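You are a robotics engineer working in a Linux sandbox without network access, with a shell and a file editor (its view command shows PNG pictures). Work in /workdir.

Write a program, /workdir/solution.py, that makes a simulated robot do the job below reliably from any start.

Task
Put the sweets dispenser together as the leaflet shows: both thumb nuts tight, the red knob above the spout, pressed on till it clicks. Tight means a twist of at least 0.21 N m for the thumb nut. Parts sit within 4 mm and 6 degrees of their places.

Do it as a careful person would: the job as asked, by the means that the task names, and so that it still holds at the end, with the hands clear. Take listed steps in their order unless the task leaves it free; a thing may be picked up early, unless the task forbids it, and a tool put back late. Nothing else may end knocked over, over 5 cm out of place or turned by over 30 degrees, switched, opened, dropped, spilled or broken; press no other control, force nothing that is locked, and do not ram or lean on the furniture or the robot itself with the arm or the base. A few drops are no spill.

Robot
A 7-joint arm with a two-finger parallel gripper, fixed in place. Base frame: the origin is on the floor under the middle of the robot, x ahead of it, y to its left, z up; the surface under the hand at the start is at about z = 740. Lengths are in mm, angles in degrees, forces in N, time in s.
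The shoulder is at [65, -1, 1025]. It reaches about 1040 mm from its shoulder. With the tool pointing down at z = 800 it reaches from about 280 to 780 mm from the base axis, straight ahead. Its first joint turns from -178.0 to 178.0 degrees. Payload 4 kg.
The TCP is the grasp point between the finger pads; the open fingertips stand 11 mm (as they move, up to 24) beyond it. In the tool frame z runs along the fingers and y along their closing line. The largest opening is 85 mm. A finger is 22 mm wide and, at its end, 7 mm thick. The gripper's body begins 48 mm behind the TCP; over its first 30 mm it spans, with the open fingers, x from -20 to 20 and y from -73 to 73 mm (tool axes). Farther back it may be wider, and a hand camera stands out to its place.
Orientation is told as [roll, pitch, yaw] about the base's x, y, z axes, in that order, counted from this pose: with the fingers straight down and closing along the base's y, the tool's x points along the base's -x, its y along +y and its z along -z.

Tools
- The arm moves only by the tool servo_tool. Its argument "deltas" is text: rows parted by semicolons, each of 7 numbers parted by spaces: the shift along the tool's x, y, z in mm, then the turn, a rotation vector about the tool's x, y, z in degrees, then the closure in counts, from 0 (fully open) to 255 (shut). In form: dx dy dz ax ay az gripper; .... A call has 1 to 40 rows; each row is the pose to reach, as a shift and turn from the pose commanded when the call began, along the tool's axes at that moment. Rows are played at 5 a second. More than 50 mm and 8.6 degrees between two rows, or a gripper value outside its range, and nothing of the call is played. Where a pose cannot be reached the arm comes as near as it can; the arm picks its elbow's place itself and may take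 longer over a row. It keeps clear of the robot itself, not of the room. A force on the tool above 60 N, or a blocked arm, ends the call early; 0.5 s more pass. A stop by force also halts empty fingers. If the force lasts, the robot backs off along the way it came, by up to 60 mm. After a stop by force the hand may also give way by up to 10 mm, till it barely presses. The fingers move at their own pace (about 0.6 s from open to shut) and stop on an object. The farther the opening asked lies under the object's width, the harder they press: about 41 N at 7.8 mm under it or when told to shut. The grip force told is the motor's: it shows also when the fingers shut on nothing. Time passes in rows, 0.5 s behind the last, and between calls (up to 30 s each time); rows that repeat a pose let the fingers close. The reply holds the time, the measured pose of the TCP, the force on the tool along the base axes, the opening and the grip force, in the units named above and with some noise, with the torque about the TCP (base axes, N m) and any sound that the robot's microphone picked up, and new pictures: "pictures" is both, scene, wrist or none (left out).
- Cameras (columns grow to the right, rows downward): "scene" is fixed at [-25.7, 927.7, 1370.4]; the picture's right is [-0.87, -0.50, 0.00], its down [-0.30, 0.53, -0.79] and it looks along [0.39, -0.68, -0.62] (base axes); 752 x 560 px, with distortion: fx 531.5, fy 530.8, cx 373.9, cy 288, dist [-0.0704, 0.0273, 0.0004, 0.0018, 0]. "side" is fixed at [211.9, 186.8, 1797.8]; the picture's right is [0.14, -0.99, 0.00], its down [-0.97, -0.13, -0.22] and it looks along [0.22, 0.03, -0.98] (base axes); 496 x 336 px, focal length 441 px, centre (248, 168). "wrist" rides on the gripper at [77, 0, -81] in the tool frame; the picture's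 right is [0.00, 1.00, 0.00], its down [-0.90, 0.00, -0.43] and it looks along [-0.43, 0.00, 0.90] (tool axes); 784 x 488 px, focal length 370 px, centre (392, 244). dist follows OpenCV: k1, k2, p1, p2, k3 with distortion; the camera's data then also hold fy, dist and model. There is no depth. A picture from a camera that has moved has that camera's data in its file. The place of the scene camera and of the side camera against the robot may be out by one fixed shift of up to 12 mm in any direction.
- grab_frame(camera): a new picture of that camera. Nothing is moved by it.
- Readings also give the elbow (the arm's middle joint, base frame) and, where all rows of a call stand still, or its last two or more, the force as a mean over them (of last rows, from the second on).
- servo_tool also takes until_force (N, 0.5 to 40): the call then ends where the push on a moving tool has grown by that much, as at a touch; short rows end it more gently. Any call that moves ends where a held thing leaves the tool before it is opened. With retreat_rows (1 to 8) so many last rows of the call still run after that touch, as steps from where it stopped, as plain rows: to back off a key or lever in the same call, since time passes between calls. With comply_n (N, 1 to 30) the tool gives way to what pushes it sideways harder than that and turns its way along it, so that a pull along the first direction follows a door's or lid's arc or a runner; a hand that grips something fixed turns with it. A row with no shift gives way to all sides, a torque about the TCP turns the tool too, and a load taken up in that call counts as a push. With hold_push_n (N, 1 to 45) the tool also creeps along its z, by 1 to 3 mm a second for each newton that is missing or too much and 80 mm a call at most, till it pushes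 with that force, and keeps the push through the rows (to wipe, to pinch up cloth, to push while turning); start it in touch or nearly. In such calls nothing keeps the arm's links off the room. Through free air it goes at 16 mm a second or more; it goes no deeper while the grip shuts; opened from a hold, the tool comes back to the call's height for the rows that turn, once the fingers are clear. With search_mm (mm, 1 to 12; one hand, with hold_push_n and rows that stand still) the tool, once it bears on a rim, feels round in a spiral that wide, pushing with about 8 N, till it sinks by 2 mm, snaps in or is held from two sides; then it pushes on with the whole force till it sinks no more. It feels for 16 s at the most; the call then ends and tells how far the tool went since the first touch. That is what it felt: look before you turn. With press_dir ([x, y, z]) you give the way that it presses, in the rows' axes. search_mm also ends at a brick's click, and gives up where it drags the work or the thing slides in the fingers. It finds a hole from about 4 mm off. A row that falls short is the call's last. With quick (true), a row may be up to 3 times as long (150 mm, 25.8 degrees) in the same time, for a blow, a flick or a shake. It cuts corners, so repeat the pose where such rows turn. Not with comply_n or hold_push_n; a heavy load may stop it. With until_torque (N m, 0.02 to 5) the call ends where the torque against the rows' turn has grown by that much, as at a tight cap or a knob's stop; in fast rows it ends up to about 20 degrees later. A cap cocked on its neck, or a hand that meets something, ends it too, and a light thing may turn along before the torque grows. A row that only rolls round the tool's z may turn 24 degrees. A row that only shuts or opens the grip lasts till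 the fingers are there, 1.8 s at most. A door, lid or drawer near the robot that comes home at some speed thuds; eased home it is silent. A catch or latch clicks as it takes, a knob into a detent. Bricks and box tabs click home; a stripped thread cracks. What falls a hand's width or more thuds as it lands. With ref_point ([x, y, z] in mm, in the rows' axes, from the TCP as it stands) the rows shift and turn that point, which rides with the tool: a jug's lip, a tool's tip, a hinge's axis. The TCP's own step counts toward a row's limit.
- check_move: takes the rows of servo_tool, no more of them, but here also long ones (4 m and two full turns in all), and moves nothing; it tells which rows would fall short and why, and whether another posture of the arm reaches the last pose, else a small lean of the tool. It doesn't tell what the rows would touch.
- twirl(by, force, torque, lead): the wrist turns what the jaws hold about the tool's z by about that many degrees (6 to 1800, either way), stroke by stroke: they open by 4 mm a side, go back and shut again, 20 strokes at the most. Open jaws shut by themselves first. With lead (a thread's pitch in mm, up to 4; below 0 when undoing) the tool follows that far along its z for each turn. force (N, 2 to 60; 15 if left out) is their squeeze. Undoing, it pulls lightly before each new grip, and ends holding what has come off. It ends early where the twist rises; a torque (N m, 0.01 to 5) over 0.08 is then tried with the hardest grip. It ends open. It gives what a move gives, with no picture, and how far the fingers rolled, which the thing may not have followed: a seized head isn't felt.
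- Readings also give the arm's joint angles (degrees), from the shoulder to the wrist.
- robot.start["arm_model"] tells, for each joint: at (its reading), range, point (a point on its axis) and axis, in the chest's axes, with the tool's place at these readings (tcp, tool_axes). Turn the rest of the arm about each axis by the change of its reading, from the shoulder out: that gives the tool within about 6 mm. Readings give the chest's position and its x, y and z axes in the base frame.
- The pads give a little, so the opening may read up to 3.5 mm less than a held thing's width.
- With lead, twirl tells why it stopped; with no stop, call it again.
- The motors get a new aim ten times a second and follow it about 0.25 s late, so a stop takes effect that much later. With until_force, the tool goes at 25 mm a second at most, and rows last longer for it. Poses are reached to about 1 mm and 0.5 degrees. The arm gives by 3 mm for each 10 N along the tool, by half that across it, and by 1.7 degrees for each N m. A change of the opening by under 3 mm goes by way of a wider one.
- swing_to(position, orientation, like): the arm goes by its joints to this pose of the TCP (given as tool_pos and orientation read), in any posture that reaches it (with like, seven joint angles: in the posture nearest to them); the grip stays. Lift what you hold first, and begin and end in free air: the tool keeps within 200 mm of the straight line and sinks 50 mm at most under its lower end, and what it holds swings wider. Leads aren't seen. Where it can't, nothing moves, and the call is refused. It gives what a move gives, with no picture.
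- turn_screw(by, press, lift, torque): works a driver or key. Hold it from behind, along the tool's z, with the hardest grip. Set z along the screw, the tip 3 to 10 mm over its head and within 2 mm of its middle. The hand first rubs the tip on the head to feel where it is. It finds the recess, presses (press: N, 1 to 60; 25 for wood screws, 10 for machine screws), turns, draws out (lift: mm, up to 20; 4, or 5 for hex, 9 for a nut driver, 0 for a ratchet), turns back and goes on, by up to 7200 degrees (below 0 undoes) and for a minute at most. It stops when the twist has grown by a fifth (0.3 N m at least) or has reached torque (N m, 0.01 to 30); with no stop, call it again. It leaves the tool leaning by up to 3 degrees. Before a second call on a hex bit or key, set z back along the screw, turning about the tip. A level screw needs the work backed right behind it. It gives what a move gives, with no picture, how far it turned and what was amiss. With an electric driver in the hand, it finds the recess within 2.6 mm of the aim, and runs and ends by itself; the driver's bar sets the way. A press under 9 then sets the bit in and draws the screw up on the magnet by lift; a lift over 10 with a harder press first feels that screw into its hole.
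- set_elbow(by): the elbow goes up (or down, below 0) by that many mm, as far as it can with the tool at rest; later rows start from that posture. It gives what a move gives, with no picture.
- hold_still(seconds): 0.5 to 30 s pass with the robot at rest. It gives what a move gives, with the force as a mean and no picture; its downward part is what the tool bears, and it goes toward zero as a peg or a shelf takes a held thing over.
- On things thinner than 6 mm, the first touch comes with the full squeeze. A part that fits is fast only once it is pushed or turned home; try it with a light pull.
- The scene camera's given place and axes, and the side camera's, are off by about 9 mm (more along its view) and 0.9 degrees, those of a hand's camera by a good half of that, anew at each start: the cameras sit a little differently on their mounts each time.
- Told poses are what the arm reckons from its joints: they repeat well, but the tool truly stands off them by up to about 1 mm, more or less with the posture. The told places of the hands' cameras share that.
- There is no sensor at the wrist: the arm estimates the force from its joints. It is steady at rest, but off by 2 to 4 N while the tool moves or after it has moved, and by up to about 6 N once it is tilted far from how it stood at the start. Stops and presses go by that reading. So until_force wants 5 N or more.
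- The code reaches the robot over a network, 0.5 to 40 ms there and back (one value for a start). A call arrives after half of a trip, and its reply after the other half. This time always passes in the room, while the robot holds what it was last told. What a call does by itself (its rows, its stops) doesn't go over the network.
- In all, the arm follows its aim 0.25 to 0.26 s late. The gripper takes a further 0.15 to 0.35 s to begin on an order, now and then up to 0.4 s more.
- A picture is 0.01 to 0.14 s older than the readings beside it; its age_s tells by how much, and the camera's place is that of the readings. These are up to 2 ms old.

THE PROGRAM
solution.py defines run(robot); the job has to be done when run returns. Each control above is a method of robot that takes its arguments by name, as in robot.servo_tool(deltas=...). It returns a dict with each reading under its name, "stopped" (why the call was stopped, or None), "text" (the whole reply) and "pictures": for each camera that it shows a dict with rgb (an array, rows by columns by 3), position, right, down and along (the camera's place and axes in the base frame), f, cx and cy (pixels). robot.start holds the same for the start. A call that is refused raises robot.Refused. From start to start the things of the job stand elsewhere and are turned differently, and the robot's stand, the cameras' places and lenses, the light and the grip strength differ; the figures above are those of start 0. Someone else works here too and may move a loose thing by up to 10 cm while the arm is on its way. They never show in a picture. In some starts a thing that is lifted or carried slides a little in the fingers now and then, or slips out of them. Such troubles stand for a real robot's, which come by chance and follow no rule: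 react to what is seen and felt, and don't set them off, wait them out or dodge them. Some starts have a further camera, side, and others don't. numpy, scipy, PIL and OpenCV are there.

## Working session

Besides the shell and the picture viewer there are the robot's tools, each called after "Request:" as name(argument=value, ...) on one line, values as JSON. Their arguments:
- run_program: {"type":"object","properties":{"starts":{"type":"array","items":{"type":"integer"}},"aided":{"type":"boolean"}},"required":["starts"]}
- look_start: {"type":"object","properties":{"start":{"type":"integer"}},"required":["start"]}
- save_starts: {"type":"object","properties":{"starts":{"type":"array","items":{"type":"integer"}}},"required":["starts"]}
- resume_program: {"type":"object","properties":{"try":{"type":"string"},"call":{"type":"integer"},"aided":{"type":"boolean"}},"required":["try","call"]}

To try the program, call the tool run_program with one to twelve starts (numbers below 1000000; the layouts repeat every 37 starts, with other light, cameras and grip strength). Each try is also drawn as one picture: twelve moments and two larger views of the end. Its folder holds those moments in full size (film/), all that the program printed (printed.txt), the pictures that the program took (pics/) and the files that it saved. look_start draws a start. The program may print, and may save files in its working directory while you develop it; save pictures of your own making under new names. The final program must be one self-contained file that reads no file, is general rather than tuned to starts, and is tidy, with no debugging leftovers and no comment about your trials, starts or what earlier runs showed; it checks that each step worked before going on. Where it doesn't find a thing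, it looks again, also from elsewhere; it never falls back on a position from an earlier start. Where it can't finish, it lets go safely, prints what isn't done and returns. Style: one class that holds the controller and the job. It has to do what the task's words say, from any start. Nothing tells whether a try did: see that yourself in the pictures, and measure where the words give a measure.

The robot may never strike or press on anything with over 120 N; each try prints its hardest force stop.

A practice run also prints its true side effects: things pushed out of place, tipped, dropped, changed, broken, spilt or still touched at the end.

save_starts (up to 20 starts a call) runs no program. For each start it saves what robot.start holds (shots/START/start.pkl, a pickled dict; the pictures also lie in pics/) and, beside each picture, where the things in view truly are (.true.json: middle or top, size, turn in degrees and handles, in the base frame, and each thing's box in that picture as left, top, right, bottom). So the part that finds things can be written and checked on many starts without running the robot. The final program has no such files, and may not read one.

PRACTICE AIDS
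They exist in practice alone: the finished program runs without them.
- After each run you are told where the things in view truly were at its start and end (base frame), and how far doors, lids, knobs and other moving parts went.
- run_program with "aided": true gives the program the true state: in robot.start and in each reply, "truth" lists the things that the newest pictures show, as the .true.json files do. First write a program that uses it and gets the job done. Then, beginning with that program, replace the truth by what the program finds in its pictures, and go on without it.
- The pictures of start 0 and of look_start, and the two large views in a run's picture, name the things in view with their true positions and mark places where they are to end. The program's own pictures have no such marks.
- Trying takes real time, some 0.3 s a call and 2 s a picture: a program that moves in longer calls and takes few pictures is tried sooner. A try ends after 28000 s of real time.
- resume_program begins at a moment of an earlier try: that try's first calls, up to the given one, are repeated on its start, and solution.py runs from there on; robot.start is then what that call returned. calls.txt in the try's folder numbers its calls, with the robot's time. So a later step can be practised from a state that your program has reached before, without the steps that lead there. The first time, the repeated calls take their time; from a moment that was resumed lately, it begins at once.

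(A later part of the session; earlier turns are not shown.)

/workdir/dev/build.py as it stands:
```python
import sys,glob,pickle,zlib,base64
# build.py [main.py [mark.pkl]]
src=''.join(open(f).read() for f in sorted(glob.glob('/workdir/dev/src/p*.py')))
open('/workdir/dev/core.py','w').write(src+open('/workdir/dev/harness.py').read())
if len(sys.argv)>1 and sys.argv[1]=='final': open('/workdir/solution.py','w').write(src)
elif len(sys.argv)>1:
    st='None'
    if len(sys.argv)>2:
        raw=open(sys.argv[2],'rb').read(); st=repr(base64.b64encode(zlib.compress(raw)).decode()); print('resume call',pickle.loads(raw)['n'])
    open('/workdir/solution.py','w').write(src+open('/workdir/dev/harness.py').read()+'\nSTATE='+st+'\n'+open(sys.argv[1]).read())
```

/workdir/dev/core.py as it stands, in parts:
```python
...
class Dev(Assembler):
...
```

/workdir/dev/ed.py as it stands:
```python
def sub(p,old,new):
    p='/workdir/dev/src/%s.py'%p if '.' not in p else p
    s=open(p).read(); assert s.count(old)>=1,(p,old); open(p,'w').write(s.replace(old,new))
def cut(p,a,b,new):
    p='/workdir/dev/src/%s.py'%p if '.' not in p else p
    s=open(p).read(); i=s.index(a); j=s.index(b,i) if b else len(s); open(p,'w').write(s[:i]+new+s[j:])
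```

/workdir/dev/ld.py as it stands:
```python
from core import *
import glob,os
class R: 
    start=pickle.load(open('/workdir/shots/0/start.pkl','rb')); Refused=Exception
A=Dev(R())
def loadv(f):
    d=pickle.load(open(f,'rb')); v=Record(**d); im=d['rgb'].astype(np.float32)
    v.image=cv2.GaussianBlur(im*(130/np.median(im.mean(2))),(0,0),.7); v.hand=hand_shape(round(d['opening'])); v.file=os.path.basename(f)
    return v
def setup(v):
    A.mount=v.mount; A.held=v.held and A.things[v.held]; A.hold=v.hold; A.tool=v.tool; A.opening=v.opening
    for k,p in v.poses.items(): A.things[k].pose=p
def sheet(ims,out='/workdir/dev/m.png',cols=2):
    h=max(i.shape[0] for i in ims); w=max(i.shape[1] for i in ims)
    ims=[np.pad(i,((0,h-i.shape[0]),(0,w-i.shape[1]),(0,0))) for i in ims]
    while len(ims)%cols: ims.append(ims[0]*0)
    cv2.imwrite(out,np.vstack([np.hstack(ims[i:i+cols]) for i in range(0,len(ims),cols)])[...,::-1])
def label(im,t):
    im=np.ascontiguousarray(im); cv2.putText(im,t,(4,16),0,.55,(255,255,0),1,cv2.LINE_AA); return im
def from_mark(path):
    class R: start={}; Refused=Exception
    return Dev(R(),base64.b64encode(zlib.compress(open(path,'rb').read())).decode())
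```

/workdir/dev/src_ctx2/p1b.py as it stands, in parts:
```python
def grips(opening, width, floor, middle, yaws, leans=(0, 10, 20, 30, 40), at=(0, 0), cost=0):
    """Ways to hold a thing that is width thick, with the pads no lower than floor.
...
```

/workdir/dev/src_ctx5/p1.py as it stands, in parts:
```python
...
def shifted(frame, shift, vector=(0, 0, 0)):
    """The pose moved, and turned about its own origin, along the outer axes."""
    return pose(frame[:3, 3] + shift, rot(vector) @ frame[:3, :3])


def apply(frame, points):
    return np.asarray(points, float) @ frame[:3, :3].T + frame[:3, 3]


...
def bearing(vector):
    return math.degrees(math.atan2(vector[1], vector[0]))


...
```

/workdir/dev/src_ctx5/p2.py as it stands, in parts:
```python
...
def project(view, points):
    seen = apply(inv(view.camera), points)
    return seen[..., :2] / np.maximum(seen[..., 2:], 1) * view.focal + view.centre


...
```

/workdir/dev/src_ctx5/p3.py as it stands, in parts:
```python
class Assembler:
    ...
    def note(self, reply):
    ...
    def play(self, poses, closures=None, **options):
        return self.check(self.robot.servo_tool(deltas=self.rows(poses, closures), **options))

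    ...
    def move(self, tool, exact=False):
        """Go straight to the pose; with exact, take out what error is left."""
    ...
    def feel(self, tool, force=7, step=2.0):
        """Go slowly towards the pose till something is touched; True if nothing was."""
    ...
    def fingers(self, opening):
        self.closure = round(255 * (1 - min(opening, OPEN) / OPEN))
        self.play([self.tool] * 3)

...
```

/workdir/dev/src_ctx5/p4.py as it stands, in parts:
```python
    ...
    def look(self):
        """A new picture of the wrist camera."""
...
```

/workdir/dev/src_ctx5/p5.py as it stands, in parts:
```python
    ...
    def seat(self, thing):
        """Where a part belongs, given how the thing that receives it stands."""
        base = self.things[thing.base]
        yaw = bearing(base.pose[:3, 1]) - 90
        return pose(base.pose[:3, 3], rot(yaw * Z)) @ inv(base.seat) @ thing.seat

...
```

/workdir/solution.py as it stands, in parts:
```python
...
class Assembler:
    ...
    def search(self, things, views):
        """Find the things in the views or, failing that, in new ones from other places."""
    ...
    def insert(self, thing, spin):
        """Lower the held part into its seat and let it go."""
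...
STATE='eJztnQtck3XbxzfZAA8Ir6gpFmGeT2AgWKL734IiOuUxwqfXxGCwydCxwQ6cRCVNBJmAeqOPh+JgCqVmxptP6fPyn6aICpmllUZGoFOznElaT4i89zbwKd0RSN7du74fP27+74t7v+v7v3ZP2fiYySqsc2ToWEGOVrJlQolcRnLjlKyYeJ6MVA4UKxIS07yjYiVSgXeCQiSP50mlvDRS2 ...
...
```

```bash
cd /workdir; grep -v 'follow_stand\|inspect' runs/032_start4/log.txt | sed -n '/left nut/,$p' | tail -70 | cut -c1-220; grep -n twirl runs/032_start4/calls.txt | head -5 | cut -c1-300; grep -n twirl runs/032_start3/calls.txt | head -12 | cut -c1-400
```

```text
   [399 servo_tool stopped: stopped in row 2: the held thing left the tool; the commanded pose is now the measured one]
Setback: the left nut slipped out of the fingers.
  at t 799.6 call 399 tool [352. 520. 932.] open 0.0
== mark left nut401 call 401 t 802.2 cpu 51
  find left nut v[134, 135] 0.92 at [350. 423. 753.] up [0.63 0.49 0.6 ] yaw -114 err [   6.  -94. -123.] tyaw -82.0 tilt 0
  TRUTH moved nut [344.0, 517.0, 876.0] -82.0 0 94
   [424 check: row 25, 26, 27, 28, 29, 30, 31, 32, 33, 34, 35, 36 (row 25: joint 6, 7 at its end (1 is at the shoulder); short by 1.0 mm and 74.0 degrees; another posture of t]
   [425 swing]
   [426 swing]
   [427 swing]
   [428 swing]
  find left nut v[136, 137] 0.91 at [304. 832. 752.] up [0.63 0.48 0.61] yaw 59 err [ 88. 303.   5.] tyaw -171.0 tilt 0
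  plan left nut None cpu 0
  plan left nut 64 (grip 14 w28, 37, 15) cpu 1
  v138 place_again left nut 0.00 d [0. 0. 0.] [-0.  0.  0.]
Setback: the left nut is not where it was.
  at t 869.5 call 435 tool [299. 749. 859.] open 45.9
== mark left nut437 call 437 t 872.0 cpu 61
  find left nut v[139] 0.00 
  find left nut v[139] 0.00 
  find lid v[140, 141, 142] 1.35 at [670. 221. 754.] up [-0. -0.  1.] yaw -225 err [ 1. -0. -0.] tyaw -45.0 tilt 0
  find baffle v[140, 141, 142] 1.32 at [478. 226. 770.] up [-0. -0.  1.] yaw -256 err [ 1. -0. -0.] tyaw -76.0 tilt 0
  find knob v[140, 141, 142] 1.30 at [810. 250. 752.] up [-0.  0.  1.] yaw 1 err [ 1. -1. -0.] tyaw -67.0 tilt 0
  find left nut v[140, 141, 142] 0.39 at [310. 563. 754.] up [0.64 0.47 0.61] yaw -142 err [94. 34.  7.] tyaw -171.0 tilt 0
  find left nut v[140, 141, 142] 0.87 at [218. 530. 757.] up [0.05 0.03 1.  ] yaw -1 err [ 2.  1. 10.] tyaw -171.0 tilt 0
  find right nut v[140, 141, 142] 0.28 at [316. 561. 747.] up [0. 0. 1.] yaw -0 err [100.  32.   0.] tyaw -171.0 tilt 0
  find rest v[140, 141, 142] 1.12 at [576.  26. 748.] up [-0. -0.  1.] yaw -208 err [ 1. -0. -0.] tyaw -28.0 tilt 0
  find left nut v[140, 141, 142] 0.39 at [310. 563. 754.] up [0.64 0.47 0.61] yaw -142 err [94. 34.  7.] tyaw -171.0 tilt 0
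  find left nut v[140, 141, 142] 0.87 at [218. 530. 757.] up [0.05 0.03 1.  ] yaw -1 err [ 2.  1. 10.] tyaw -171.0 tilt 0
  find left nut v[143, 144, 145] 0.65 at [330. 508. 754.] up [ 0.99  0.13 -0.02] yaw -43 err [114. -21.   7.] tyaw -171.0 tilt 0
  find left nut v[143, 144, 145] 0.70 at [412. 498. 764.] up [0.99 0.13 0.  ] yaw 49 err [  68.  -19. -112.] tyaw -82.0 tilt 0
  find lid v[147, 148, 149] 1.38 at [670. 221. 754.] up [0. 0. 1.] yaw -225 err [ 1.  0. -0.] tyaw -45.0 tilt 0
  find baffle v[147, 148, 149] 1.34 at [478. 226. 770.] up [-0.  0.  1.] yaw -256 err [ 1. -0. -0.] tyaw -76.0 tilt 0
  find knob v[147, 148, 149] 1.30 at [810. 250. 752.] up [-0. -0.  1.] yaw 21 err [ 1. -1. -0.] tyaw -67.0 tilt 0
  find left nut v[147, 148, 149] 0.94 at [374. 508. 753.] up [0.99 0.13 0.01] yaw -105 err [  30.   -9. -123.] tyaw -82.0 tilt 0
  find right nut v[147, 148, 149] 1.38 at [218. 530. 747.] up [0. 0. 1.] yaw 11 err [2. 1. 0.] tyaw -171.0 tilt 0
  find rest v[147, 148, 149] 1.10 at [576.  26. 748.] up [-0.  0.  1.] yaw -209 err [1. 0. 0.] tyaw -28.0 tilt 0
  find left nut v[147, 148, 149] 0.94 at [374. 508. 753.] up [0.99 0.13 0.01] yaw -105 err [  30.   -9. -123.] tyaw -82.0 tilt 0
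Setback: the left nut cannot be made out.
  at t 931.3 call 473 tool [ 562.   79. 1175.] open 53.9
== mark left nut473 call 473 t 931.3 cpu 95
  seated True [ 0.4 -1.6  0.2] [1.3 2.7]
  plan left nut 39 (grip 0 w28, 2, 0) cpu 0
  v154 place_again left nut 0.84 d [ 0.1  0.1 -0. ] [0. 0. 0.] err [ 1.3 -0.5 -0.8] yaw 10.4 tilt 0
  v155 place_again left nut 0.72 d [-0.  -0.2 -0. ] [0. 0. 0.] err [ 1.2 -0.7 -0.8] yaw 10.4 tilt 0
  v156 place_again left nut 0.59 d [-0.2 -0.3 -0. ] [0. 0. 0.] err [ 1.1 -1.  -0.8] yaw 10.4 tilt 0
   [502 servo_tool stopped: stopped in row 2: the held thing left the tool; the commanded pose is now the measured one]
Setback: the left nut slipped out of the fingers.
  at t 982.2 call 502 tool [345. 520. 934.] open 0.0
== mark left nut504 call 504 t 985.0 cpu 97
   [505 swing]
   [506 swing]
  seated True [-0.2 -1.   0.7] [1.1 1.6]
  plan left nut 38 (grip 0 w28, 1, 0) cpu 0
  v161 place_again left nut 0.59 d [-0.   0.3 -0. ] [-0. -0. -0.] err [ 0.9  0.2 -0.2] yaw 10.1 tilt 0
  v162 place_again left nut 0.52 d [ 0.4  0.1 -0. ] [-0. -0.  0.] err [ 1.2  0.3 -0.2] yaw 10.1 tilt 0
  v163 place_again left nut 0.45 d [ 0.5 -0.1 -0. ] [-0. -0.  0.] err [ 1.7  0.1 -0.2] yaw 10.1 tilt 0
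   [532 servo_tool stopped: stopped in row 2: the held thing left the tool; the commanded pose is now the measured one]
Setback: the left nut slipped out of the fingers.
  at t 1018.4 call 532 tool [344. 517. 929.] open 0.0
== mark left nut534 call 534 t 1021.3 cpu 98
  seated True [-0.2 -0.4  1.2] [1.3 1.1]
  plan left nut 36 (grip 0 w28, 1, 0) cpu 0
  v168 place_again left nut 0.61 d [-0.2 -0.1 -0. ] [-0. -0. -0.] err [0.9 0.1 0.3] yaw 9.7 tilt 0
  v169 place_again left nut 0.55 d [ 0.9 -0.1 -0. ] [-0. -0.  0.] err [1.8 0.  0.3] yaw 9.7 tilt 0
  v170 place_again left nut 0.44 d [ 0.2 -0.2 -0. ] [-0. -0.  0.] err [ 2.  -0.1  0.3] yaw 9.7 tilt 0
   [561 servo_tool stopped: stopped in row 2: the held thing left the tool; the commanded pose is now the measured one]
Setback: the left nut slipped out of the fingers.
Stopped, as the left nut does not get into its place. Not in place: left nut, right nut, knob, baffle, lid, ticket.
  at t 1053.2 call 561 tool [342. 516. 933.] open 0.0
245:245 438.5 s twirl
247:247 447.4 s twirl
249:249 456.2 s twirl
251:251 465.3 s twirl
253:253 474.1 s twirl
250:250 434.6 s twirl
252:252 443.6 s twirl
254:254 461.4 s twirl
256:256 475.9 s twirl
258:258 488.8 s twirl
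313:313 650.9 s twirl
315:315 659.7 s twirl
317:317 676.5 s twirl
319:319 689.6 s twirl
```

```bash
cd /workdir; for d in runs/032_start{3,6,12,15,19,27,22}; do echo $d; grep 'follow_stand stand' $d/log.txt | awk '{printf "%s ", $4}'; echo; grep 'follow_stand' $d/log.txt | grep -v 'follow_stand stand' | awk '{printf "%s:%s ", $3,$4}'; echo; grep 'confirm' $d/log.txt | sed 's/ nut/nut/' | awk '{printf "%s:%s ", $3,$4}'; echo; done; tail -5 runs/033_start4/calls.txt; head -3 runs/033_start4/calls.txt; cat dev/t10.py
```

```text
runs/032_start3
0.69 0.81 0.78 0.90 0.90 0.95 0.94 0.89 0.86 0.82 0.88 0.88 0.74 0.73 0.91 0.91 0.79 0.89 0.91 0.89 
housing:0.88 housing:0.87 wheel:0.00 wheel:0.60 hopper:0.93 hopper:0.90 hopper:0.85 hopper:0.90 lid:0.78 lid:0.93 
dish:0.90 housing:0.84 wheel:0.87 hopper:0.94 leftnut:0.83 rightnut:0.75 knob:0.67 baffle:0.80 lid:0.84 ticket:0.97 
runs/032_start6
0.67 0.75 0.76 0.81 0.87 0.86 0.91 0.86 0.89 0.76 0.93 0.86 0.74 0.79 0.91 0.91 0.86 0.93 0.92 0.93 
housing:0.76 housing:0.86 wheel:0.57 wheel:0.61 hopper:0.87 hopper:0.88 hopper:0.82 hopper:0.83 lid:0.85 lid:0.81 
dish:0.86 housing:0.81 wheel:0.82 hopper:0.93 leftnut:0.80 rightnut:0.73 knob:0.76 baffle:0.92 lid:0.81 ticket:0.91 
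runs/032_start12
0.68 0.82 0.82 0.87 0.90 0.87 0.86 0.90 0.89 0.88 0.92 0.91 0.80 0.77 0.85 0.88 0.89 0.89 0.90 0.93 
housing:0.83 housing:0.88 wheel:0.63 wheel:0.70 hopper:0.89 hopper:0.88 hopper:0.79 hopper:0.91 lid:0.89 lid:0.86 
dish:0.92 housing:0.87 wheel:0.89 hopper:0.96 leftnut:0.78 rightnut:0.73 knob:0.81 baffle:0.90 lid:0.87 ticket:0.97 
runs/032_start15
0.62 0.84 0.71 0.73 0.85 0.83 0.85 0.83 0.89 0.89 0.82 0.84 0.86 0.77 0.83 0.91 0.88 0.89 0.92 0.91 0.89 
housing:0.77 housing:0.84 wheel:0.72 wheel:0.66 hopper:0.73 hopper:0.77 hopper:0.86 hopper:0.91 lid:0.88 lid:0.81 
dish:0.85 housing:0.81 wheel:0.88 hopper:0.94 leftnut:0.72 rightnut:0.70 knob:0.82 baffle:0.70 lid:0.84 ticket:0.58 
runs/032_start19
0.51 0.69 0.71 0.84 0.88 0.78 0.87 0.89 0.90 0.91 0.98 0.91 0.71 0.79 0.83 0.91 0.88 0.95 0.95 0.91 
housing:0.84 housing:0.80 wheel:0.83 wheel:0.60 hopper:0.84 hopper:0.85 hopper:0.90 hopper:0.93 lid:0.90 lid:0.83 
dish:0.79 housing:0.81 wheel:0.87 hopper:0.96 leftnut:0.73 rightnut:0.77 knob:0.77 baffle:0.79 lid:0.83 ticket:0.97 
runs/032_start27
0.74 0.75 0.57 0.70 0.69 0.75 0.70 0.84 0.78 0.78 
housing:0.67 housing:0.78 
dish:0.83 housing:0.75 wheel:0.79 hopper:0.91 leftnut:0.80 
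runs/032_start22
0.63 0.77 0.74 0.85 0.84 0.86 0.89 0.85 0.90 0.85 0.89 0.91 0.90 0.87 0.90 0.91 0.91 0.91 
housing:0.85 housing:0.88 
dish:0.85 housing:0.86 wheel:0.57 hopper:0.95 leftnut:0.72 
345 755.0 s servo_tool
346 755.9 s servo_tool
347 756.8 s servo_tool
348 757.7 s servo_tool
349 759.2 s servo_tool
1 3.2 s grab_frame
2 4.9 s servo_tool
3 5.0 s check_move
from ld import *
B=from_mark('/workdir/runs/032_start27/mark_right_nut421.pkl')
k=B.things['right nut']; print((inv(B.things['stand'].pose)@k.pose).round(2))
for g in k.grips:
    if g.cost: continue
    out=[]
    for sp in k.turns:
        t=k.pose@sp@g.tool
        if t[2,2]>-.3: continue
        c=B.price(t,t[:3,2],60,g.opening,k)
        out.append('%.0f'%c if c<1e9 else '(%s)'%min((room(B.hand(g.opening),t,o.shape,o.pose).round(0),o.name[:3]) for o in B.placed(k))[0])
    if out: print(round(slant(-g.tool[:3,2])),' '.join(out))
```

```bash
cd /workdir; ls runs/032_start4/*.pkl | grep mark; sed -n 285,300p runs/032_start4/calls.txt; diff <(head -300 runs/032_start4/calls.txt) <(head -300 runs/033_start4/calls.txt) | head -5; grep -n "STATE=" runs/033_start4/solution.py | cut -c1-50; python3 - <<'E'
import re,base64,zlib,pickle,sys
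sys.path.insert(0,'/workdir/dev')
s=open('/workdir/runs/033_start4/solution.py').read()
st=re.search(r"STATE='(.*)'",s).group(1)
d=pickle.loads(zlib.decompress(base64.b64decode(st))); print(d['n'])
E
grep -n '== mark' runs/032_start4/log.txt | head -12
```

```text
runs/032_start4/mark_dish36.pkl
runs/032_start4/mark_hopper155.pkl
runs/032_start4/mark_housing79.pkl
runs/032_start4/mark_left_nut193.pkl
runs/032_start4/mark_left_nut298.pkl
runs/032_start4/mark_left_nut327.pkl
runs/032_start4/mark_left_nut342.pkl
runs/032_start4/mark_left_nut371.pkl
runs/032_start4/mark_left_nut401.pkl
runs/032_start4/mark_left_nut437.pkl
runs/032_start4/mark_left_nut473.pkl
runs/032_start4/mark_left_nut504.pkl
runs/032_start4/mark_left_nut534.pkl
runs/032_start4/mark_wheel117.pkl
285 633.1 s twirl
286 635.6 s servo_tool
287 643.1 s twirl
288 645.6 s servo_tool
289 653.1 s twirl
290 655.6 s servo_tool
291 663.1 s twirl
292 665.7 s servo_tool
293 673.2 s twirl
294 674.9 s servo_tool
295 676.0 s servo_tool
296 676.0 s grab_frame
297 677.7 s servo_tool
298 678.8 s servo_tool
299 679.0 s check_move
300 682.7 s servo_tool
299,300c299,300
< 299 679.0 s check_move
< 300 682.7 s servo_tool
---
> 299 683.4 s servo_tool
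1491:STATE='eJztnQtck3XbxzfZAA8Ir6gpFmGeT2AgWKL734
298
15:== mark dish36 call 36 t 53.4 cpu 29
42:== mark housing79 call 79 t 135.3 cpu 33
64:== mark wheel117 call 117 t 183.4 cpu 36
88:== mark hopper155 call 155 t 236.3 cpu 40
110:== mark left nut193 call 193 t 281.3 cpu 43
132:== mark left nut298 call 298 t 678.8 cpu 46
142:== mark left nut327 call 327 t 712.7 cpu 48
149:== mark left nut342 call 342 t 730.3 cpu 49
159:== mark left nut371 call 371 t 764.4 cpu 50
169:== mark left nut401 call 401 t 802.2 cpu 51
184:== mark left nut437 call 437 t 872.0 cpu 61
207:== mark left nut473 call 473 t 931.3 cpu 95
```

```bash
cd /workdir; cat > dev/m12.py <<'E'
def run(robot):
    a=Dev(robot,STATE); nut=a.things['left nut']
    def rolled(angle,z=2): return shifted(a.seat(nut) @ nut.grips[0].tool, z * Z, angle * Z)
    a.fingers(33); a.move(rolled(30),exact=True)
    for kw in [dict(force=15,torque=t) for t in (.25,.23,.23,.22,.21,.18)]+[dict(force=60,torque=.23)]:
        a.move(rolled(30)); r=a.note(robot.twirl(by=60,lead=1,**kw)); print(kw,r['fingers rolled'],r['stopped'])
    for tq in (.24,.22,.22):
        a.move(rolled(30),exact=True); a.fingers(0); t0=a.reply['ft_torque'][2]
        a.play([rolled(30-2*(k+1)) for k in range(30)],until_torque=tq)
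        print(tq,t0,round(bearing((inv(rolled(0))@a.tool)[:3,0]),1),a.reply['ft_torque'][2],a.reply['stopped'],[robot.hold_still(seconds=.5)['ft_torque'][2] for _ in range(6)])
        a.note(robot.hold_still(seconds=.5)); a.fingers(33); print([robot.hold_still(seconds=.5)['ft_torque'][2] for _ in range(6)])
E
python3 dev/build.py dev/m12.py runs/032_start4/mark_left_nut298.pkl
```

```text
resume call 298
```

Request:
resume_program(try="032_start4", call=298)

```text
start 4: the program ran to its end; ended at 859 s after 79 calls; force stops 0; side effects: none; picture: runs/034_start4/film.png
truly, at the start (base frame, mm): catch dish middle [573.0, 336.0, 751.0], turned -49.0 degrees; wheel housing middle [163.0, 442.0, 766.0], turned 95.0 degrees; paddle wheel middle [59.0, 560.0, 759.0], turned -27.0 degrees; sweets hopper middle [235.0, 717.0, 797.0], turned -88.0 degrees; hopper baffle middle [477.0, 226.0, 770.0], turned -76.0 degrees; hopper lid middle [669.0, 221.0, 754.0], turned -45.0 degrees; sweets ticket middle [574.0, 24.0, 770.0], turned -28.0 degrees; thumb nut middle [247.0, 324.0, 747.0], turned -158.0 degrees; thumb nut middle [216.0, 529.0, 747.0], turned -171.0 degrees; dispenser knob middle [809.0, 251.0, 752.0], turned -67.0 degrees; ticket rest middle [575.0, 26.0, 748.0], turned -28.0 degrees; dispenser stand middle [393.0, 422.0, 808.0], turned -45.0 degrees
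truly, at the end (base frame, mm): catch dish middle [355.0, 384.0, 761.0], turned 135.0 degrees; wheel housing middle [424.0, 452.0, 836.0], turned 135.0 degrees; paddle wheel middle [417.0, 446.0, 840.0], turned -44.0 degrees; sweets hopper middle [424.0, 453.0, 921.0], turned -45.0 degrees; hopper baffle middle [477.0, 226.0, 770.0], turned -76.0 degrees; hopper lid middle [669.0, 221.0, 754.0], turned -45.0 degrees; sweets ticket middle [574.0, 24.0, 770.0], turned -28.0 degrees; thumb nut middle [355.0, 521.0, 876.0], turned -88.0 degrees; thumb nut middle [216.0, 529.0, 747.0], turned -171.0 degrees; dispenser knob middle [809.0, 251.0, 752.0], turned -67.0 degrees; dispenser stand middle [393.0, 422.0, 808.0], turned -45.0 degrees; leaflet middle [634.0, 625.0, 873.0], turned -44.0 degrees
{'force': 15, 'torque': 0.25} 60.0 None
{'force': 15, 'torque': 0.23} 60.0 None
{'force': 15, 'torque': 0.23} 60.0 None
{'force': 15, 'torque': 0.22} 60.0 None
{'force': 15, 'torque': 0.21} 60.0 None
{'force': 15, 'torque': 0.18} 57.0 the twist at the wrist rose to the torque asked for
{'force': 60, 'torque': 0.23} 60.0 None
   [316 servo_tool stopped: stopped in row 2: the torque grew by the amount asked; the commanded pose is now the measured one]
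0.24 0.0 -29.4 0.06 stopped in row 2: the torque grew by the amount asked; the commanded pose is now the measured one [0.17, 0.12, 0.24, 0.2, 0.12, 0.14]
[0.15, 0.14, 0.1, 0.07, 0.04, 0.02]
   [323 servo_tool stopped: stopped in row 2: the torque grew by the amount asked; the commanded pose is now the measured one]
0.22 0.12 -29.9 0.22 stopped in row 2: the torque grew by the amount asked; the commanded pose is now the measured one [0.15, 0.29, 0.25, 0.18, 0.13, 0.08]
[0.0, 0.01, 0.0, -0.03, -0.01, 0.03]
   [330 servo_tool stopped: stopped in row 3: the torque grew by the amount asked; the commanded pose is now the measured one]
0.22 0.13 -27.1 0.07 stopped in row 3: the torque grew by the amount asked; the commanded pose is now the measured one [0.1, 0.09, 0.09, 0.12, 0.13, 0.28]
[0.08, 0.08, 0.04, 0.07, 0.07, 0.16]
```

```bash
cd /workdir; ls runs/032_start4 | grep -i 'place_again_left' | head -8; cat dev/crop.py; python3 - <<'E'
import sys; sys.path.insert(0,'/workdir/dev')
from ld import *
ims=[]
for d in ('032_start4','032_start3','032_start6'):
  for f in sorted(glob.glob('/workdir/runs/%s/v*place_again_left_nut.pkl'%d))[1:3]:
    v=loadv(f); c=project(v,apply(v.frame,[0,0,8])).astype(int)
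    im=v.rgb[max(0,c[1]-70):c[1]+70,c[0]-70:c[0]+70]
    ims.append(cv2.resize(im,None,fx=3,fy=3,interpolation=cv2.INTER_CUBIC)[::-1,::-1])
sheet(ims,cols=3)
E
```

```text
v088_place_again_left_nut.jpg
v088_place_again_left_nut.pkl
v089_place_again_left_nut.jpg
v089_place_again_left_nut.pkl
v090_place_again_left_nut.jpg
v090_place_again_left_nut.pkl
v108_place_again_left_nut.jpg
v108_place_again_left_nut.pkl
from ld import *
# crop.py folder scale n n n ... : crops round the fitted thing
ims=[]; sc=float(sys.argv[2]); h=int(200/sc)
for n in sys.argv[3:]:
    v=loadv(glob.glob('/workdir/runs/%s/v%03d_*.pkl'%(sys.argv[1],int(n)))[0]); setup(v); th=A.things[v.name]
    u=project(v,apply(v.frame,th.shape.middle)).astype(int)
    im=draw(v,[(th.shape,v.frame,A.screens(v,th))],sc); im=np.pad(im,((200,200),(200,200),(0,0))); u=(u*sc).astype(int)
    ims.append(label(im[max(u[1],0):u[1]+400,max(u[0],0):u[0]+400][::-1,::-1],v.file[:-4]))
sheet(ims,cols=4)
```

View /workdir/dev/m.png

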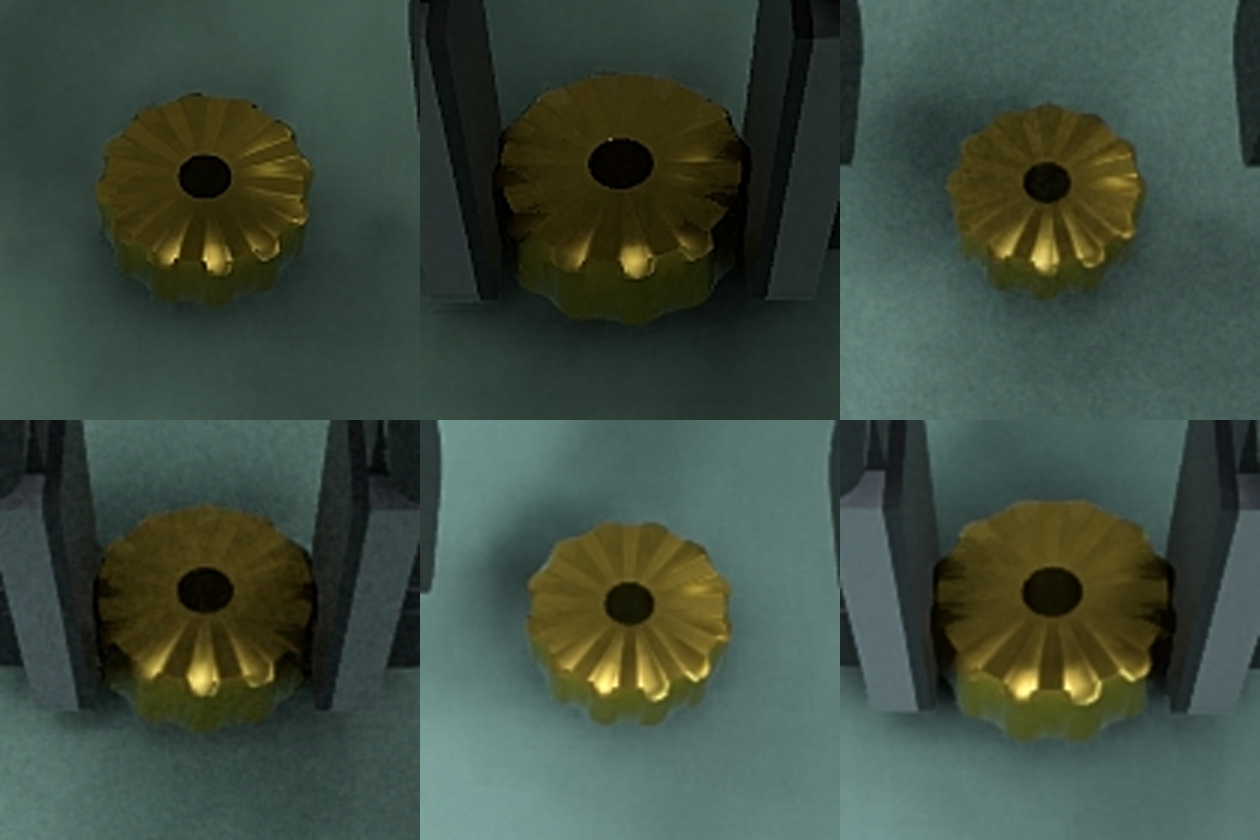

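```bash
cd /workdir; ls runs/032_start3/ | grep mark; cat > dev/m12.py <<'E'
def run(robot):
    a=Dev(robot,STATE); nut=a.things['left nut']
    def rolled(angle,z=2): return shifted(a.seat(nut) @ nut.grips[0].tool, z * Z, angle * Z)
    def yaw():
        T=[t for t in a.look().truth if t['name']=='thumb nut' and norm(np.array(t['centre'])-a.seat(nut)[:3,3])<20]
        return T[0]['yaw'] if T else None
    a.fingers(36); a.move(rolled(0,50)); a.move(rolled(30),exact=True); print('first',yaw())
    for k in range(2):
        a.move(rolled(-30)); a.fingers(0); f=a.reply['finger_force']; a.move(rolled(30)); a.fingers(36); print('undone',yaw(),f)
    for t in (.05,.05,.05,.1,.1,.15,.15,.21,.21,.27,.27,.33,.33,.4,.4,.5,.5,.7):
        a.move(rolled(30)); r=a.note(robot.twirl(by=60,lead=1,force=15,torque=t)); print(t,r['fingers rolled'],(r['stopped'] or '')[:40],yaw())
E
python3 dev/build.py dev/m12.py runs/032_start3/mark_right_nut*.pkl
```

```text
mark_baffle359.pkl
mark_dish35.pkl
mark_hopper163.pkl
mark_housing74.pkl
mark_knob322.pkl
mark_left_nut198.pkl
mark_lid398.pkl
mark_right_nut261.pkl
mark_ticket437.pkl
mark_wheel111.pkl
mark_wheel125.pkl
resume call 261
```

Request:
resume_program(try="032_start3", call=261, aided=true)

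```text
start 3: the program ran to its end; ended at 769 s after 71 calls; force stops 0; side effects: none; picture: runs/035_start3/film.png
truly, at the start (base frame, mm): catch dish middle [342.0, 319.0, 751.0], turned 31.0 degrees; wheel housing middle [271.0, 385.0, 766.0], turned 35.0 degrees; paddle wheel middle [276.0, 666.0, 759.0], turned -57.0 degrees; sweets hopper middle [242.0, 820.0, 797.0], turned 42.0 degrees; hopper baffle middle [507.0, 308.0, 770.0], turned -48.0 degrees; hopper lid middle [626.0, 411.0, 754.0], turned -31.0 degrees; sweets ticket middle [625.0, 157.0, 770.0], turned -29.0 degrees; thumb nut middle [218.0, 463.0, 747.0], turned 54.0 degrees; thumb nut middle [687.0, 306.0, 747.0], turned 49.0 degrees; dispenser knob middle [788.0, 126.0, 752.0], turned 121.0 degrees; ticket rest middle [626.0, 159.0, 748.0], turned -29.0 degrees
truly, at the end (base frame, mm): catch dish middle [355.0, 454.0, 761.0], turned -45.0 degrees; wheel housing middle [424.0, 524.0, 836.0], turned -45.0 degrees; paddle wheel middle [418.0, 518.0, 840.0], turned -45.0 degrees; sweets hopper middle [423.0, 524.0, 921.0], turned 135.0 degrees; hopper baffle middle [507.0, 308.0, 770.0], turned -48.0 degrees; hopper lid middle [626.0, 411.0, 754.0], turned -31.0 degrees; sweets ticket middle [625.0, 157.0, 770.0], turned -29.0 degrees; thumb nut middle [355.0, 592.0, 876.0], turned 115.0 degrees; thumb nut middle [687.0, 306.0, 747.0], turned 49.0 degrees; dispenser knob middle [788.0, 126.0, 752.0], turned 121.0 degrees; dispenser stand middle [393.0, 493.0, 808.0], turned -45.0 degrees; leaflet middle [641.0, 709.0, 873.0], turned -44.0 degrees
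first 119.0
undone 178.0 36.3
undone -121.0 36.7
0.05 60.0  179.0
0.05 14.0 the twist at the wrist rose to the torqu 160.0
0.05 1.0 the twist at the wrist rose to the torqu 151.0
0.1 1.0 the twist at the wrist rose to the torqu 144.0
0.1 2.0 the twist at the wrist rose to the torqu 145.0
0.15 2.0 the twist at the wrist rose to the torqu 139.0
0.15 2.0 the twist at the wrist rose to the torqu 144.0
0.21 2.0 the twist at the wrist rose to the torqu 137.0
0.21 2.0 the twist at the wrist rose to the torqu 139.0
0.27 17.0 the twist at the wrist rose to the torqu 133.0
0.27 16.0 the twist at the wrist rose to the torqu 133.0
0.33 22.0 the twist at the wrist rose to the torqu 126.0
0.33 31.0 the twist at the wrist rose to the torqu 120.0
0.4 60.0  118.0
0.4 2.0 the twist at the wrist rose to the torqu 118.0
0.5 40.0 the twist at the wrist rose to the torqu 117.0
0.5 60.0  116.0
0.7 60.0  115.0
```

```bash
cd /workdir
cat > dev/m12.py <<'E'
def run(robot):
    a=Dev(robot,STATE); nut=a.things['left nut']
    def rolled(angle,z=2): return shifted(a.seat(nut) @ nut.grips[0].tool, z * Z, angle * Z)
    def yaw():
        T=[(t['yaw'],) for t in a.look().truth if t['name']=='thumb nut' and norm(np.array(t['centre'])-a.seat(nut)[:3,3])<20]
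        T+=[(t['yaw'],t['centre']) for t in a.robot.truth if t['name']=='sweets hopper']
        return T
    a.fingers(36); a.move(rolled(0,50)); a.move(rolled(30),exact=True); print('first',yaw())
    def stroke(name,step,n=2,**kw):
        for k in range(n):
            a.move(rolled(30)); a.fingers(0); a.play([rolled(x) for x in np.arange(30-step,-30.1,-step)]+[rolled(-30)],**kw); a.fingers(36); print(name,yaw())
    stroke('slow',3,3); stroke('mid',10); stroke('fast',20); stroke('quick',60,quick=True)
    for opening in (14,18):
      for k in range(2):
        a.move(rolled(0,20)); a.fingers(opening); a.move(rolled(30,20)); a.feel(rolled(30,0),8,1); z=(a.tool-rolled(0,0))[2,3]
        a.play([a.tool]*10,hold_push_n=45); t=a.tool; f=a.reply['force']
        a.play([shifted(t,0*Z,-x*Z) for x in range(5,61,5)],hold_push_n=45); print('press',opening,round(z,1),f,a.reply['force'],a.reply['ft_torque'],a.opening,a.reply['stopped'])
        a.move(shifted(a.tool,25*Z)); print(yaw())
    a.fingers(36); a.move(rolled(-30))
    for k in range(4):
        a.move(rolled(-30)); a.fingers(0); a.move(rolled(30)); a.fingers(36); print('undone',yaw())
    for t in (.05,.05,.05,.05,.05,.1,.1,.15,.15):
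        a.move(rolled(30)); r=a.note(robot.twirl(by=60,lead=1,force=30,torque=t)); print(t,r['fingers rolled'],(r['stopped'] or '')[:9],yaw()[0])
E
python3 dev/build.py dev/m12.py runs/032_start4/mark_left_nut298.pkl
```

```text
resume call 298
```

Request:
resume_program(try="032_start4", call=298, aided=true)

```text
start 4: the program crashed; ended at 751 s after 45 calls; force stops 0; side effects: w disp nut0 is still touched; picture: runs/036_start4/film.png
truly, at the start (base frame, mm): catch dish middle [573.0, 336.0, 751.0], turned -49.0 degrees; wheel housing middle [163.0, 442.0, 766.0], turned 95.0 degrees; paddle wheel middle [59.0, 560.0, 759.0], turned -27.0 degrees; sweets hopper middle [235.0, 717.0, 797.0], turned -88.0 degrees; hopper baffle middle [477.0, 226.0, 770.0], turned -76.0 degrees; hopper lid middle [669.0, 221.0, 754.0], turned -45.0 degrees; sweets ticket middle [574.0, 24.0, 770.0], turned -28.0 degrees; thumb nut middle [247.0, 324.0, 747.0], turned -158.0 degrees; thumb nut middle [216.0, 529.0, 747.0], turned -171.0 degrees; dispenser knob middle [809.0, 251.0, 752.0], turned -67.0 degrees; ticket rest middle [575.0, 26.0, 748.0], turned -28.0 degrees; dispenser stand middle [393.0, 422.0, 808.0], turned -45.0 degrees
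truly, at the end (base frame, mm): catch dish middle [355.0, 384.0, 761.0], turned 135.0 degrees; wheel housing middle [424.0, 453.0, 836.0], turned 135.0 degrees; paddle wheel middle [416.0, 446.0, 840.0], turned -44.0 degrees; sweets hopper middle [424.0, 453.0, 921.0], turned -45.0 degrees; hopper baffle middle [477.0, 226.0, 770.0], turned -76.0 degrees; hopper lid middle [669.0, 221.0, 754.0], turned -45.0 degrees; sweets ticket middle [574.0, 24.0, 770.0], turned -28.0 degrees; thumb nut middle [355.0, 521.0, 876.0], turned -87.0 degrees; thumb nut middle [216.0, 529.0, 747.0], turned -171.0 degrees; dispenser knob middle [809.0, 251.0, 752.0], turned -67.0 degrees; dispenser stand middle [393.0, 422.0, 808.0], turned -45.0 degrees; leaflet middle [634.0, 625.0, 873.0], turned -44.0 degrees
first [(-85.0,), (-45.0, [424.0, 453.0, 921.0])]
slow [(-85.0,), (-45.0, [424.0, 453.0, 921.0])]
slow [(-86.0,), (-45.0, [424.0, 453.0, 921.0])]
slow [(-86.0,), (-45.0, [424.0, 453.0, 921.0])]
mid [(-87.0,), (-45.0, [424.0, 453.0, 921.0])]
mid [(-87.0,), (-45.0, [424.0, 453.0, 921.0])]
fast [(-87.0,), (-45.0, [424.0, 453.0, 921.0])]
fast [(-87.0,), (-45.0, [424.0, 453.0, 921.0])]
Traceback (most recent call last):
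  File "solution.py", line 1516, in run
    stroke('slow',3,3); stroke('mid',10); stroke('fast',20); stroke('quick',60,quick=True)
                                                             ~~~~~~^^^^^^^^^^^^^^^^^^^^^^^
  File "solution.py", line 1515, in stroke
    a.move(rolled(30)); a.fingers(0); a.play([rolled(x) for x in np.arange(30-step,-30.1,-step)]+[rolled(-30)],**kw); a.fingers(36); print(name,yaw())
                                      ~~~~~~^^^^^^^^^^^^^^^^^^^^^^^^^^^^^^^^^^^^^^^^^^^^^^^^^^^^^^^^^^^^^^^^^^^^^^^^
  File "solution.py", line 668, in play
    return self.check(self.robot.servo_tool(deltas=self.rows(poses, closures), **options))
                      ~~~~~~~~~~~~~~~~~~~~~^^^^^^^^^^^^^^^^^^^^^^^^^^^^^^^^^^^^^^^^^^^^^^
  File "solution.py", line 1437, in g
    s.n+=1; r=f(**a)
              ~^^^^^
Refused: row 1 steps farther than a row can; nothing moved
```

```bash
cd /workdir; python3 - <<'E'
import sys; sys.path.insert(0,'dev')
from ed import *
sub('/workdir/dev/m12.py',"stroke('slow',3,3); stroke('mid',10); stroke('fast',20); stroke('quick',60,quick=True)","stroke('mid',10,3)")
E
python3 dev/build.py dev/m12.py runs/032_start4/mark_left_nut298.pkl
```

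```text
resume call 298
```

Request:
resume_program(try="032_start4", call=298, aided=true)

```text
start 4: the program ran to its end; ended at 915 s after 103 calls; force stops 0; side effects: none; picture: runs/037_start4/film.png
truly, at the start (base frame, mm): catch dish middle [573.0, 336.0, 751.0], turned -49.0 degrees; wheel housing middle [163.0, 442.0, 766.0], turned 95.0 degrees; paddle wheel middle [59.0, 560.0, 759.0], turned -27.0 degrees; sweets hopper middle [235.0, 717.0, 797.0], turned -88.0 degrees; hopper baffle middle [477.0, 226.0, 770.0], turned -76.0 degrees; hopper lid middle [669.0, 221.0, 754.0], turned -45.0 degrees; sweets ticket middle [574.0, 24.0, 770.0], turned -28.0 degrees; thumb nut middle [247.0, 324.0, 747.0], turned -158.0 degrees; thumb nut middle [216.0, 529.0, 747.0], turned -171.0 degrees; dispenser knob middle [809.0, 251.0, 752.0], turned -67.0 degrees; ticket rest middle [575.0, 26.0, 748.0], turned -28.0 degrees; dispenser stand middle [393.0, 422.0, 808.0], turned -45.0 degrees
truly, at the end (base frame, mm): catch dish middle [355.0, 384.0, 761.0], turned 135.0 degrees; wheel housing middle [424.0, 453.0, 836.0], turned 135.0 degrees; paddle wheel middle [417.0, 446.0, 840.0], turned -44.0 degrees; sweets hopper middle [424.0, 453.0, 921.0], turned -45.0 degrees; hopper baffle middle [477.0, 226.0, 770.0], turned -76.0 degrees; hopper lid middle [669.0, 221.0, 754.0], turned -45.0 degrees; sweets ticket middle [574.0, 24.0, 770.0], turned -28.0 degrees; thumb nut middle [355.0, 522.0, 876.0], turned -85.0 degrees; thumb nut middle [216.0, 529.0, 747.0], turned -171.0 degrees; dispenser knob middle [809.0, 251.0, 752.0], turned -67.0 degrees; dispenser stand middle [393.0, 422.0, 808.0], turned -45.0 degrees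; leaflet middle [634.0, 625.0, 873.0], turned -44.0 degrees
first [(-85.0,), (-45.0, [424.0, 453.0, 921.0])]
mid [(-85.0,), (-45.0, [424.0, 453.0, 921.0])]
mid [(-85.0,), (-45.0, [424.0, 453.0, 921.0])]
mid [(-85.0,), (-45.0, [424.0, 453.0, 921.0])]
press 14 11.6 [-2.8, -7.7, 45.3] [0.5, -20.7, 45.4] [-0.37, 0.95, 0.49] 15.5 None
   [327 servo_tool stopped: stopped in row 2: the held thing left the tool; the commanded pose is now the measured one]
[(-86.0,), (-45.0, [424.0, 453.0, 921.0])]
   [334 servo_tool stopped: stopped in row 2: the held thing left the tool; the commanded pose is now the measured one]
press 14 11.6 [-5.4, -10.0, 45.2] [-2.1, -0.9, 3.4] [0.02, -0.11, 0.17] 14.3 stopped in row 2: the held thing left the tool; the commanded pose is now the measured one
[(-86.0,), (-45.0, [424.0, 453.0, 921.0])]
   [342 servo_tool stopped: stopped in row 3: the held thing left the tool; the commanded pose is now the measured one]
press 18 11.8 [-5.8, -10.9, 45.3] [-1.7, -2.3, 3.0] [-0.07, -0.05, -0.03] 18.9 stopped in row 3: the held thing left the tool; the commanded pose is now the measured one
[(-86.0,), (-45.0, [424.0, 453.0, 921.0])]
   [350 servo_tool stopped: stopped in row 3: the held thing left the tool; the commanded pose is now the measured one]
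press 18 11.6 [-5.2, -9.9, 44.4] [-3.1, -1.7, 3.6] [-0.12, 0.01, 0.11] 18.0 stopped in row 3: the held thing left the tool; the commanded pose is now the measured one
[(-86.0,), (-45.0, [424.0, 453.0, 921.0])]
undone [(-85.0,), (-45.0, [424.0, 453.0, 921.0])]
undone [(-85.0,), (-45.0, [424.0, 453.0, 921.0])]
undone [(-84.0,), (-45.0, [424.0, 453.0, 921.0])]
undone [(-84.0,), (-45.0, [424.0, 453.0, 921.0])]
0.05 0.0 the twist (-84.0,)
0.05 0.0 the twist (-84.0,)
0.05 0.0 the twist (-84.0,)
0.05 0.0 the twist (-84.0,)
0.05 0.0 the twist (-84.0,)
0.1 0.0 the twist (-84.0,)
0.1 0.0 the twist (-85.0,)
0.15 2.0 the twist (-85.0,)
0.15 1.0 the twist (-85.0,)
```

```bash
cd /workdir; sed -n 236,246p runs/032_start4/calls.txt; cat > dev/m12.py <<'E'
def run(robot):
    a=Dev(robot,STATE); nut=a.things['left nut']
    def rolled(angle,z=2): return shifted(a.seat(nut) @ nut.grips[0].tool, z * Z, angle * Z)
    def yaw():
        T=[t['yaw'] for t in a.look().truth if t['name']=='thumb nut' and norm(np.array(t['centre'])-a.seat(nut)[:3,3])<20]
        return T[0]
    a.fingers(36)
    if a.tool[2,3]>rolled(0,20)[2,3]:
        a.move(rolled(0,50)); a.move(rolled(30),exact=True); D=[]
        for rep in range(3):
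            for k in range(1+(rep==0)):
                a.move(rolled(-30)); a.fingers(0); a.move(rolled(30)); a.fingers(36)
            for k in range(2):
                a.move(rolled(30)); a.fingers(0)
                for x in np.arange(28.5,-15 if k==0 and rep else -30,-1.5):
                    a.play([rolled(x)]*2); D.append((yaw(),a.reply['ft_torque'][2]))
                    if D[-1][0]<121 and D[-1][0]>0: break
                a.fingers(36)
                if 0<D[-1][0]<121: break
        D=np.array(D); D[:,0]%=360; np.save('D.npy',D)
        for lo in range(115,245,5):
            m=(D[:,0]>=lo)&(D[:,0]<lo+5)
            if m.any(): print('%d: %.2f (%d)'%(lo+2,D[m,1].mean(),m.sum()),end='; ')
        print(); a.move(rolled(-30)); a.fingers(0); a.move(rolled(30)); a.fingers(36)
    a.move(rolled(30),exact=True); print('first',yaw())
    for o in (26.5,26.5,26.5,26.5,26.5,25.5,25.5,24.5,24.5,23.5,23.5,22,22,20,20,0,0,0):
        a.move(rolled(30)); a.fingers(o); a.play([a.tool]*2); f=a.reply['finger_force']; a.move(rolled(-30)); f2=a.reply['finger_force']; a.fingers(36); print((o,f,f2,yaw()),end=' ')
E
python3 dev/build.py dev/m12.py runs/032_start4/mark_left_nut298.pkl
```

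```text
236 335.9 s servo_tool
237 336.8 s servo_tool
238 353.1 s servo_tool
239 368.9 s servo_tool
240 384.5 s servo_tool
241 399.9 s servo_tool
242 415.9 s servo_tool
243 431.3 s servo_tool
244 432.2 s servo_tool
245 438.5 s twirl
246 441.1 s servo_tool
resume call 298
```

Request:
resume_program(try="032_start4", call=243, aided=true)

```text
start 4: the program ran to its end; ended at 599 s after 114 calls; force stops 0; side effects: none; picture: runs/038_start4/film.png
truly, at the start (base frame, mm): catch dish middle [573.0, 336.0, 751.0], turned -49.0 degrees; wheel housing middle [163.0, 442.0, 766.0], turned 95.0 degrees; paddle wheel middle [59.0, 560.0, 759.0], turned -27.0 degrees; sweets hopper middle [235.0, 717.0, 797.0], turned -88.0 degrees; hopper baffle middle [477.0, 226.0, 770.0], turned -76.0 degrees; hopper lid middle [669.0, 221.0, 754.0], turned -45.0 degrees; sweets ticket middle [574.0, 24.0, 770.0], turned -28.0 degrees; thumb nut middle [247.0, 324.0, 747.0], turned -158.0 degrees; thumb nut middle [216.0, 529.0, 747.0], turned -171.0 degrees; dispenser knob middle [809.0, 251.0, 752.0], turned -67.0 degrees; ticket rest middle [575.0, 26.0, 748.0], turned -28.0 degrees; dispenser stand middle [393.0, 422.0, 808.0], turned -45.0 degrees
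truly, at the end (base frame, mm): catch dish middle [355.0, 384.0, 761.0], turned 135.0 degrees; wheel housing middle [424.0, 453.0, 836.0], turned 135.0 degrees; paddle wheel middle [417.0, 446.0, 840.0], turned -44.0 degrees; sweets hopper middle [424.0, 453.0, 921.0], turned -45.0 degrees; hopper baffle middle [477.0, 226.0, 770.0], turned -76.0 degrees; hopper lid middle [669.0, 221.0, 754.0], turned -45.0 degrees; sweets ticket middle [574.0, 24.0, 770.0], turned -28.0 degrees; thumb nut middle [355.0, 521.0, 876.0], turned -79.0 degrees; thumb nut middle [216.0, 529.0, 747.0], turned -171.0 degrees; dispenser knob middle [809.0, 251.0, 752.0], turned -67.0 degrees; dispenser stand middle [393.0, 422.0, 808.0], turned -45.0 degrees; leaflet middle [634.0, 625.0, 873.0], turned -44.0 degrees
first -123.0
(26.5, 0.4, 2.3, -168.0) (26.5, 2.3, 2.2, 159.0) (26.5, 2.2, 2.1, 129.0) (26.5, 1.5, 0.9, 92.0) (26.5, 1.7, 2.5, 34.0) (25.5, 4.0, 3.1, -30.0) (25.5, 4.0, 3.8, -61.0) (24.5, 5.5, 6.4, -67.0) (24.5, 6.5, 6.1, -68.0) (23.5, 7.5, 8.0, -69.0) (23.5, 7.8, 8.5, -70.0) (22, 11.2, 11.8, -71.0) (22, 11.5, 11.6, -72.0) (20, 15.6, 16.0, -74.0) (20, 15.9, 15.4, -74.0) (0, 19.6, 19.7, -78.0) (0, 19.9, 19.8, -78.0) (0, 20.0, 19.7, -79.0)
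```

```bash
cd /workdir; python3 dev/build.py dev/m12.py runs/032_start3/mark_right_nut261.pkl
```

```text
resume call 261
```

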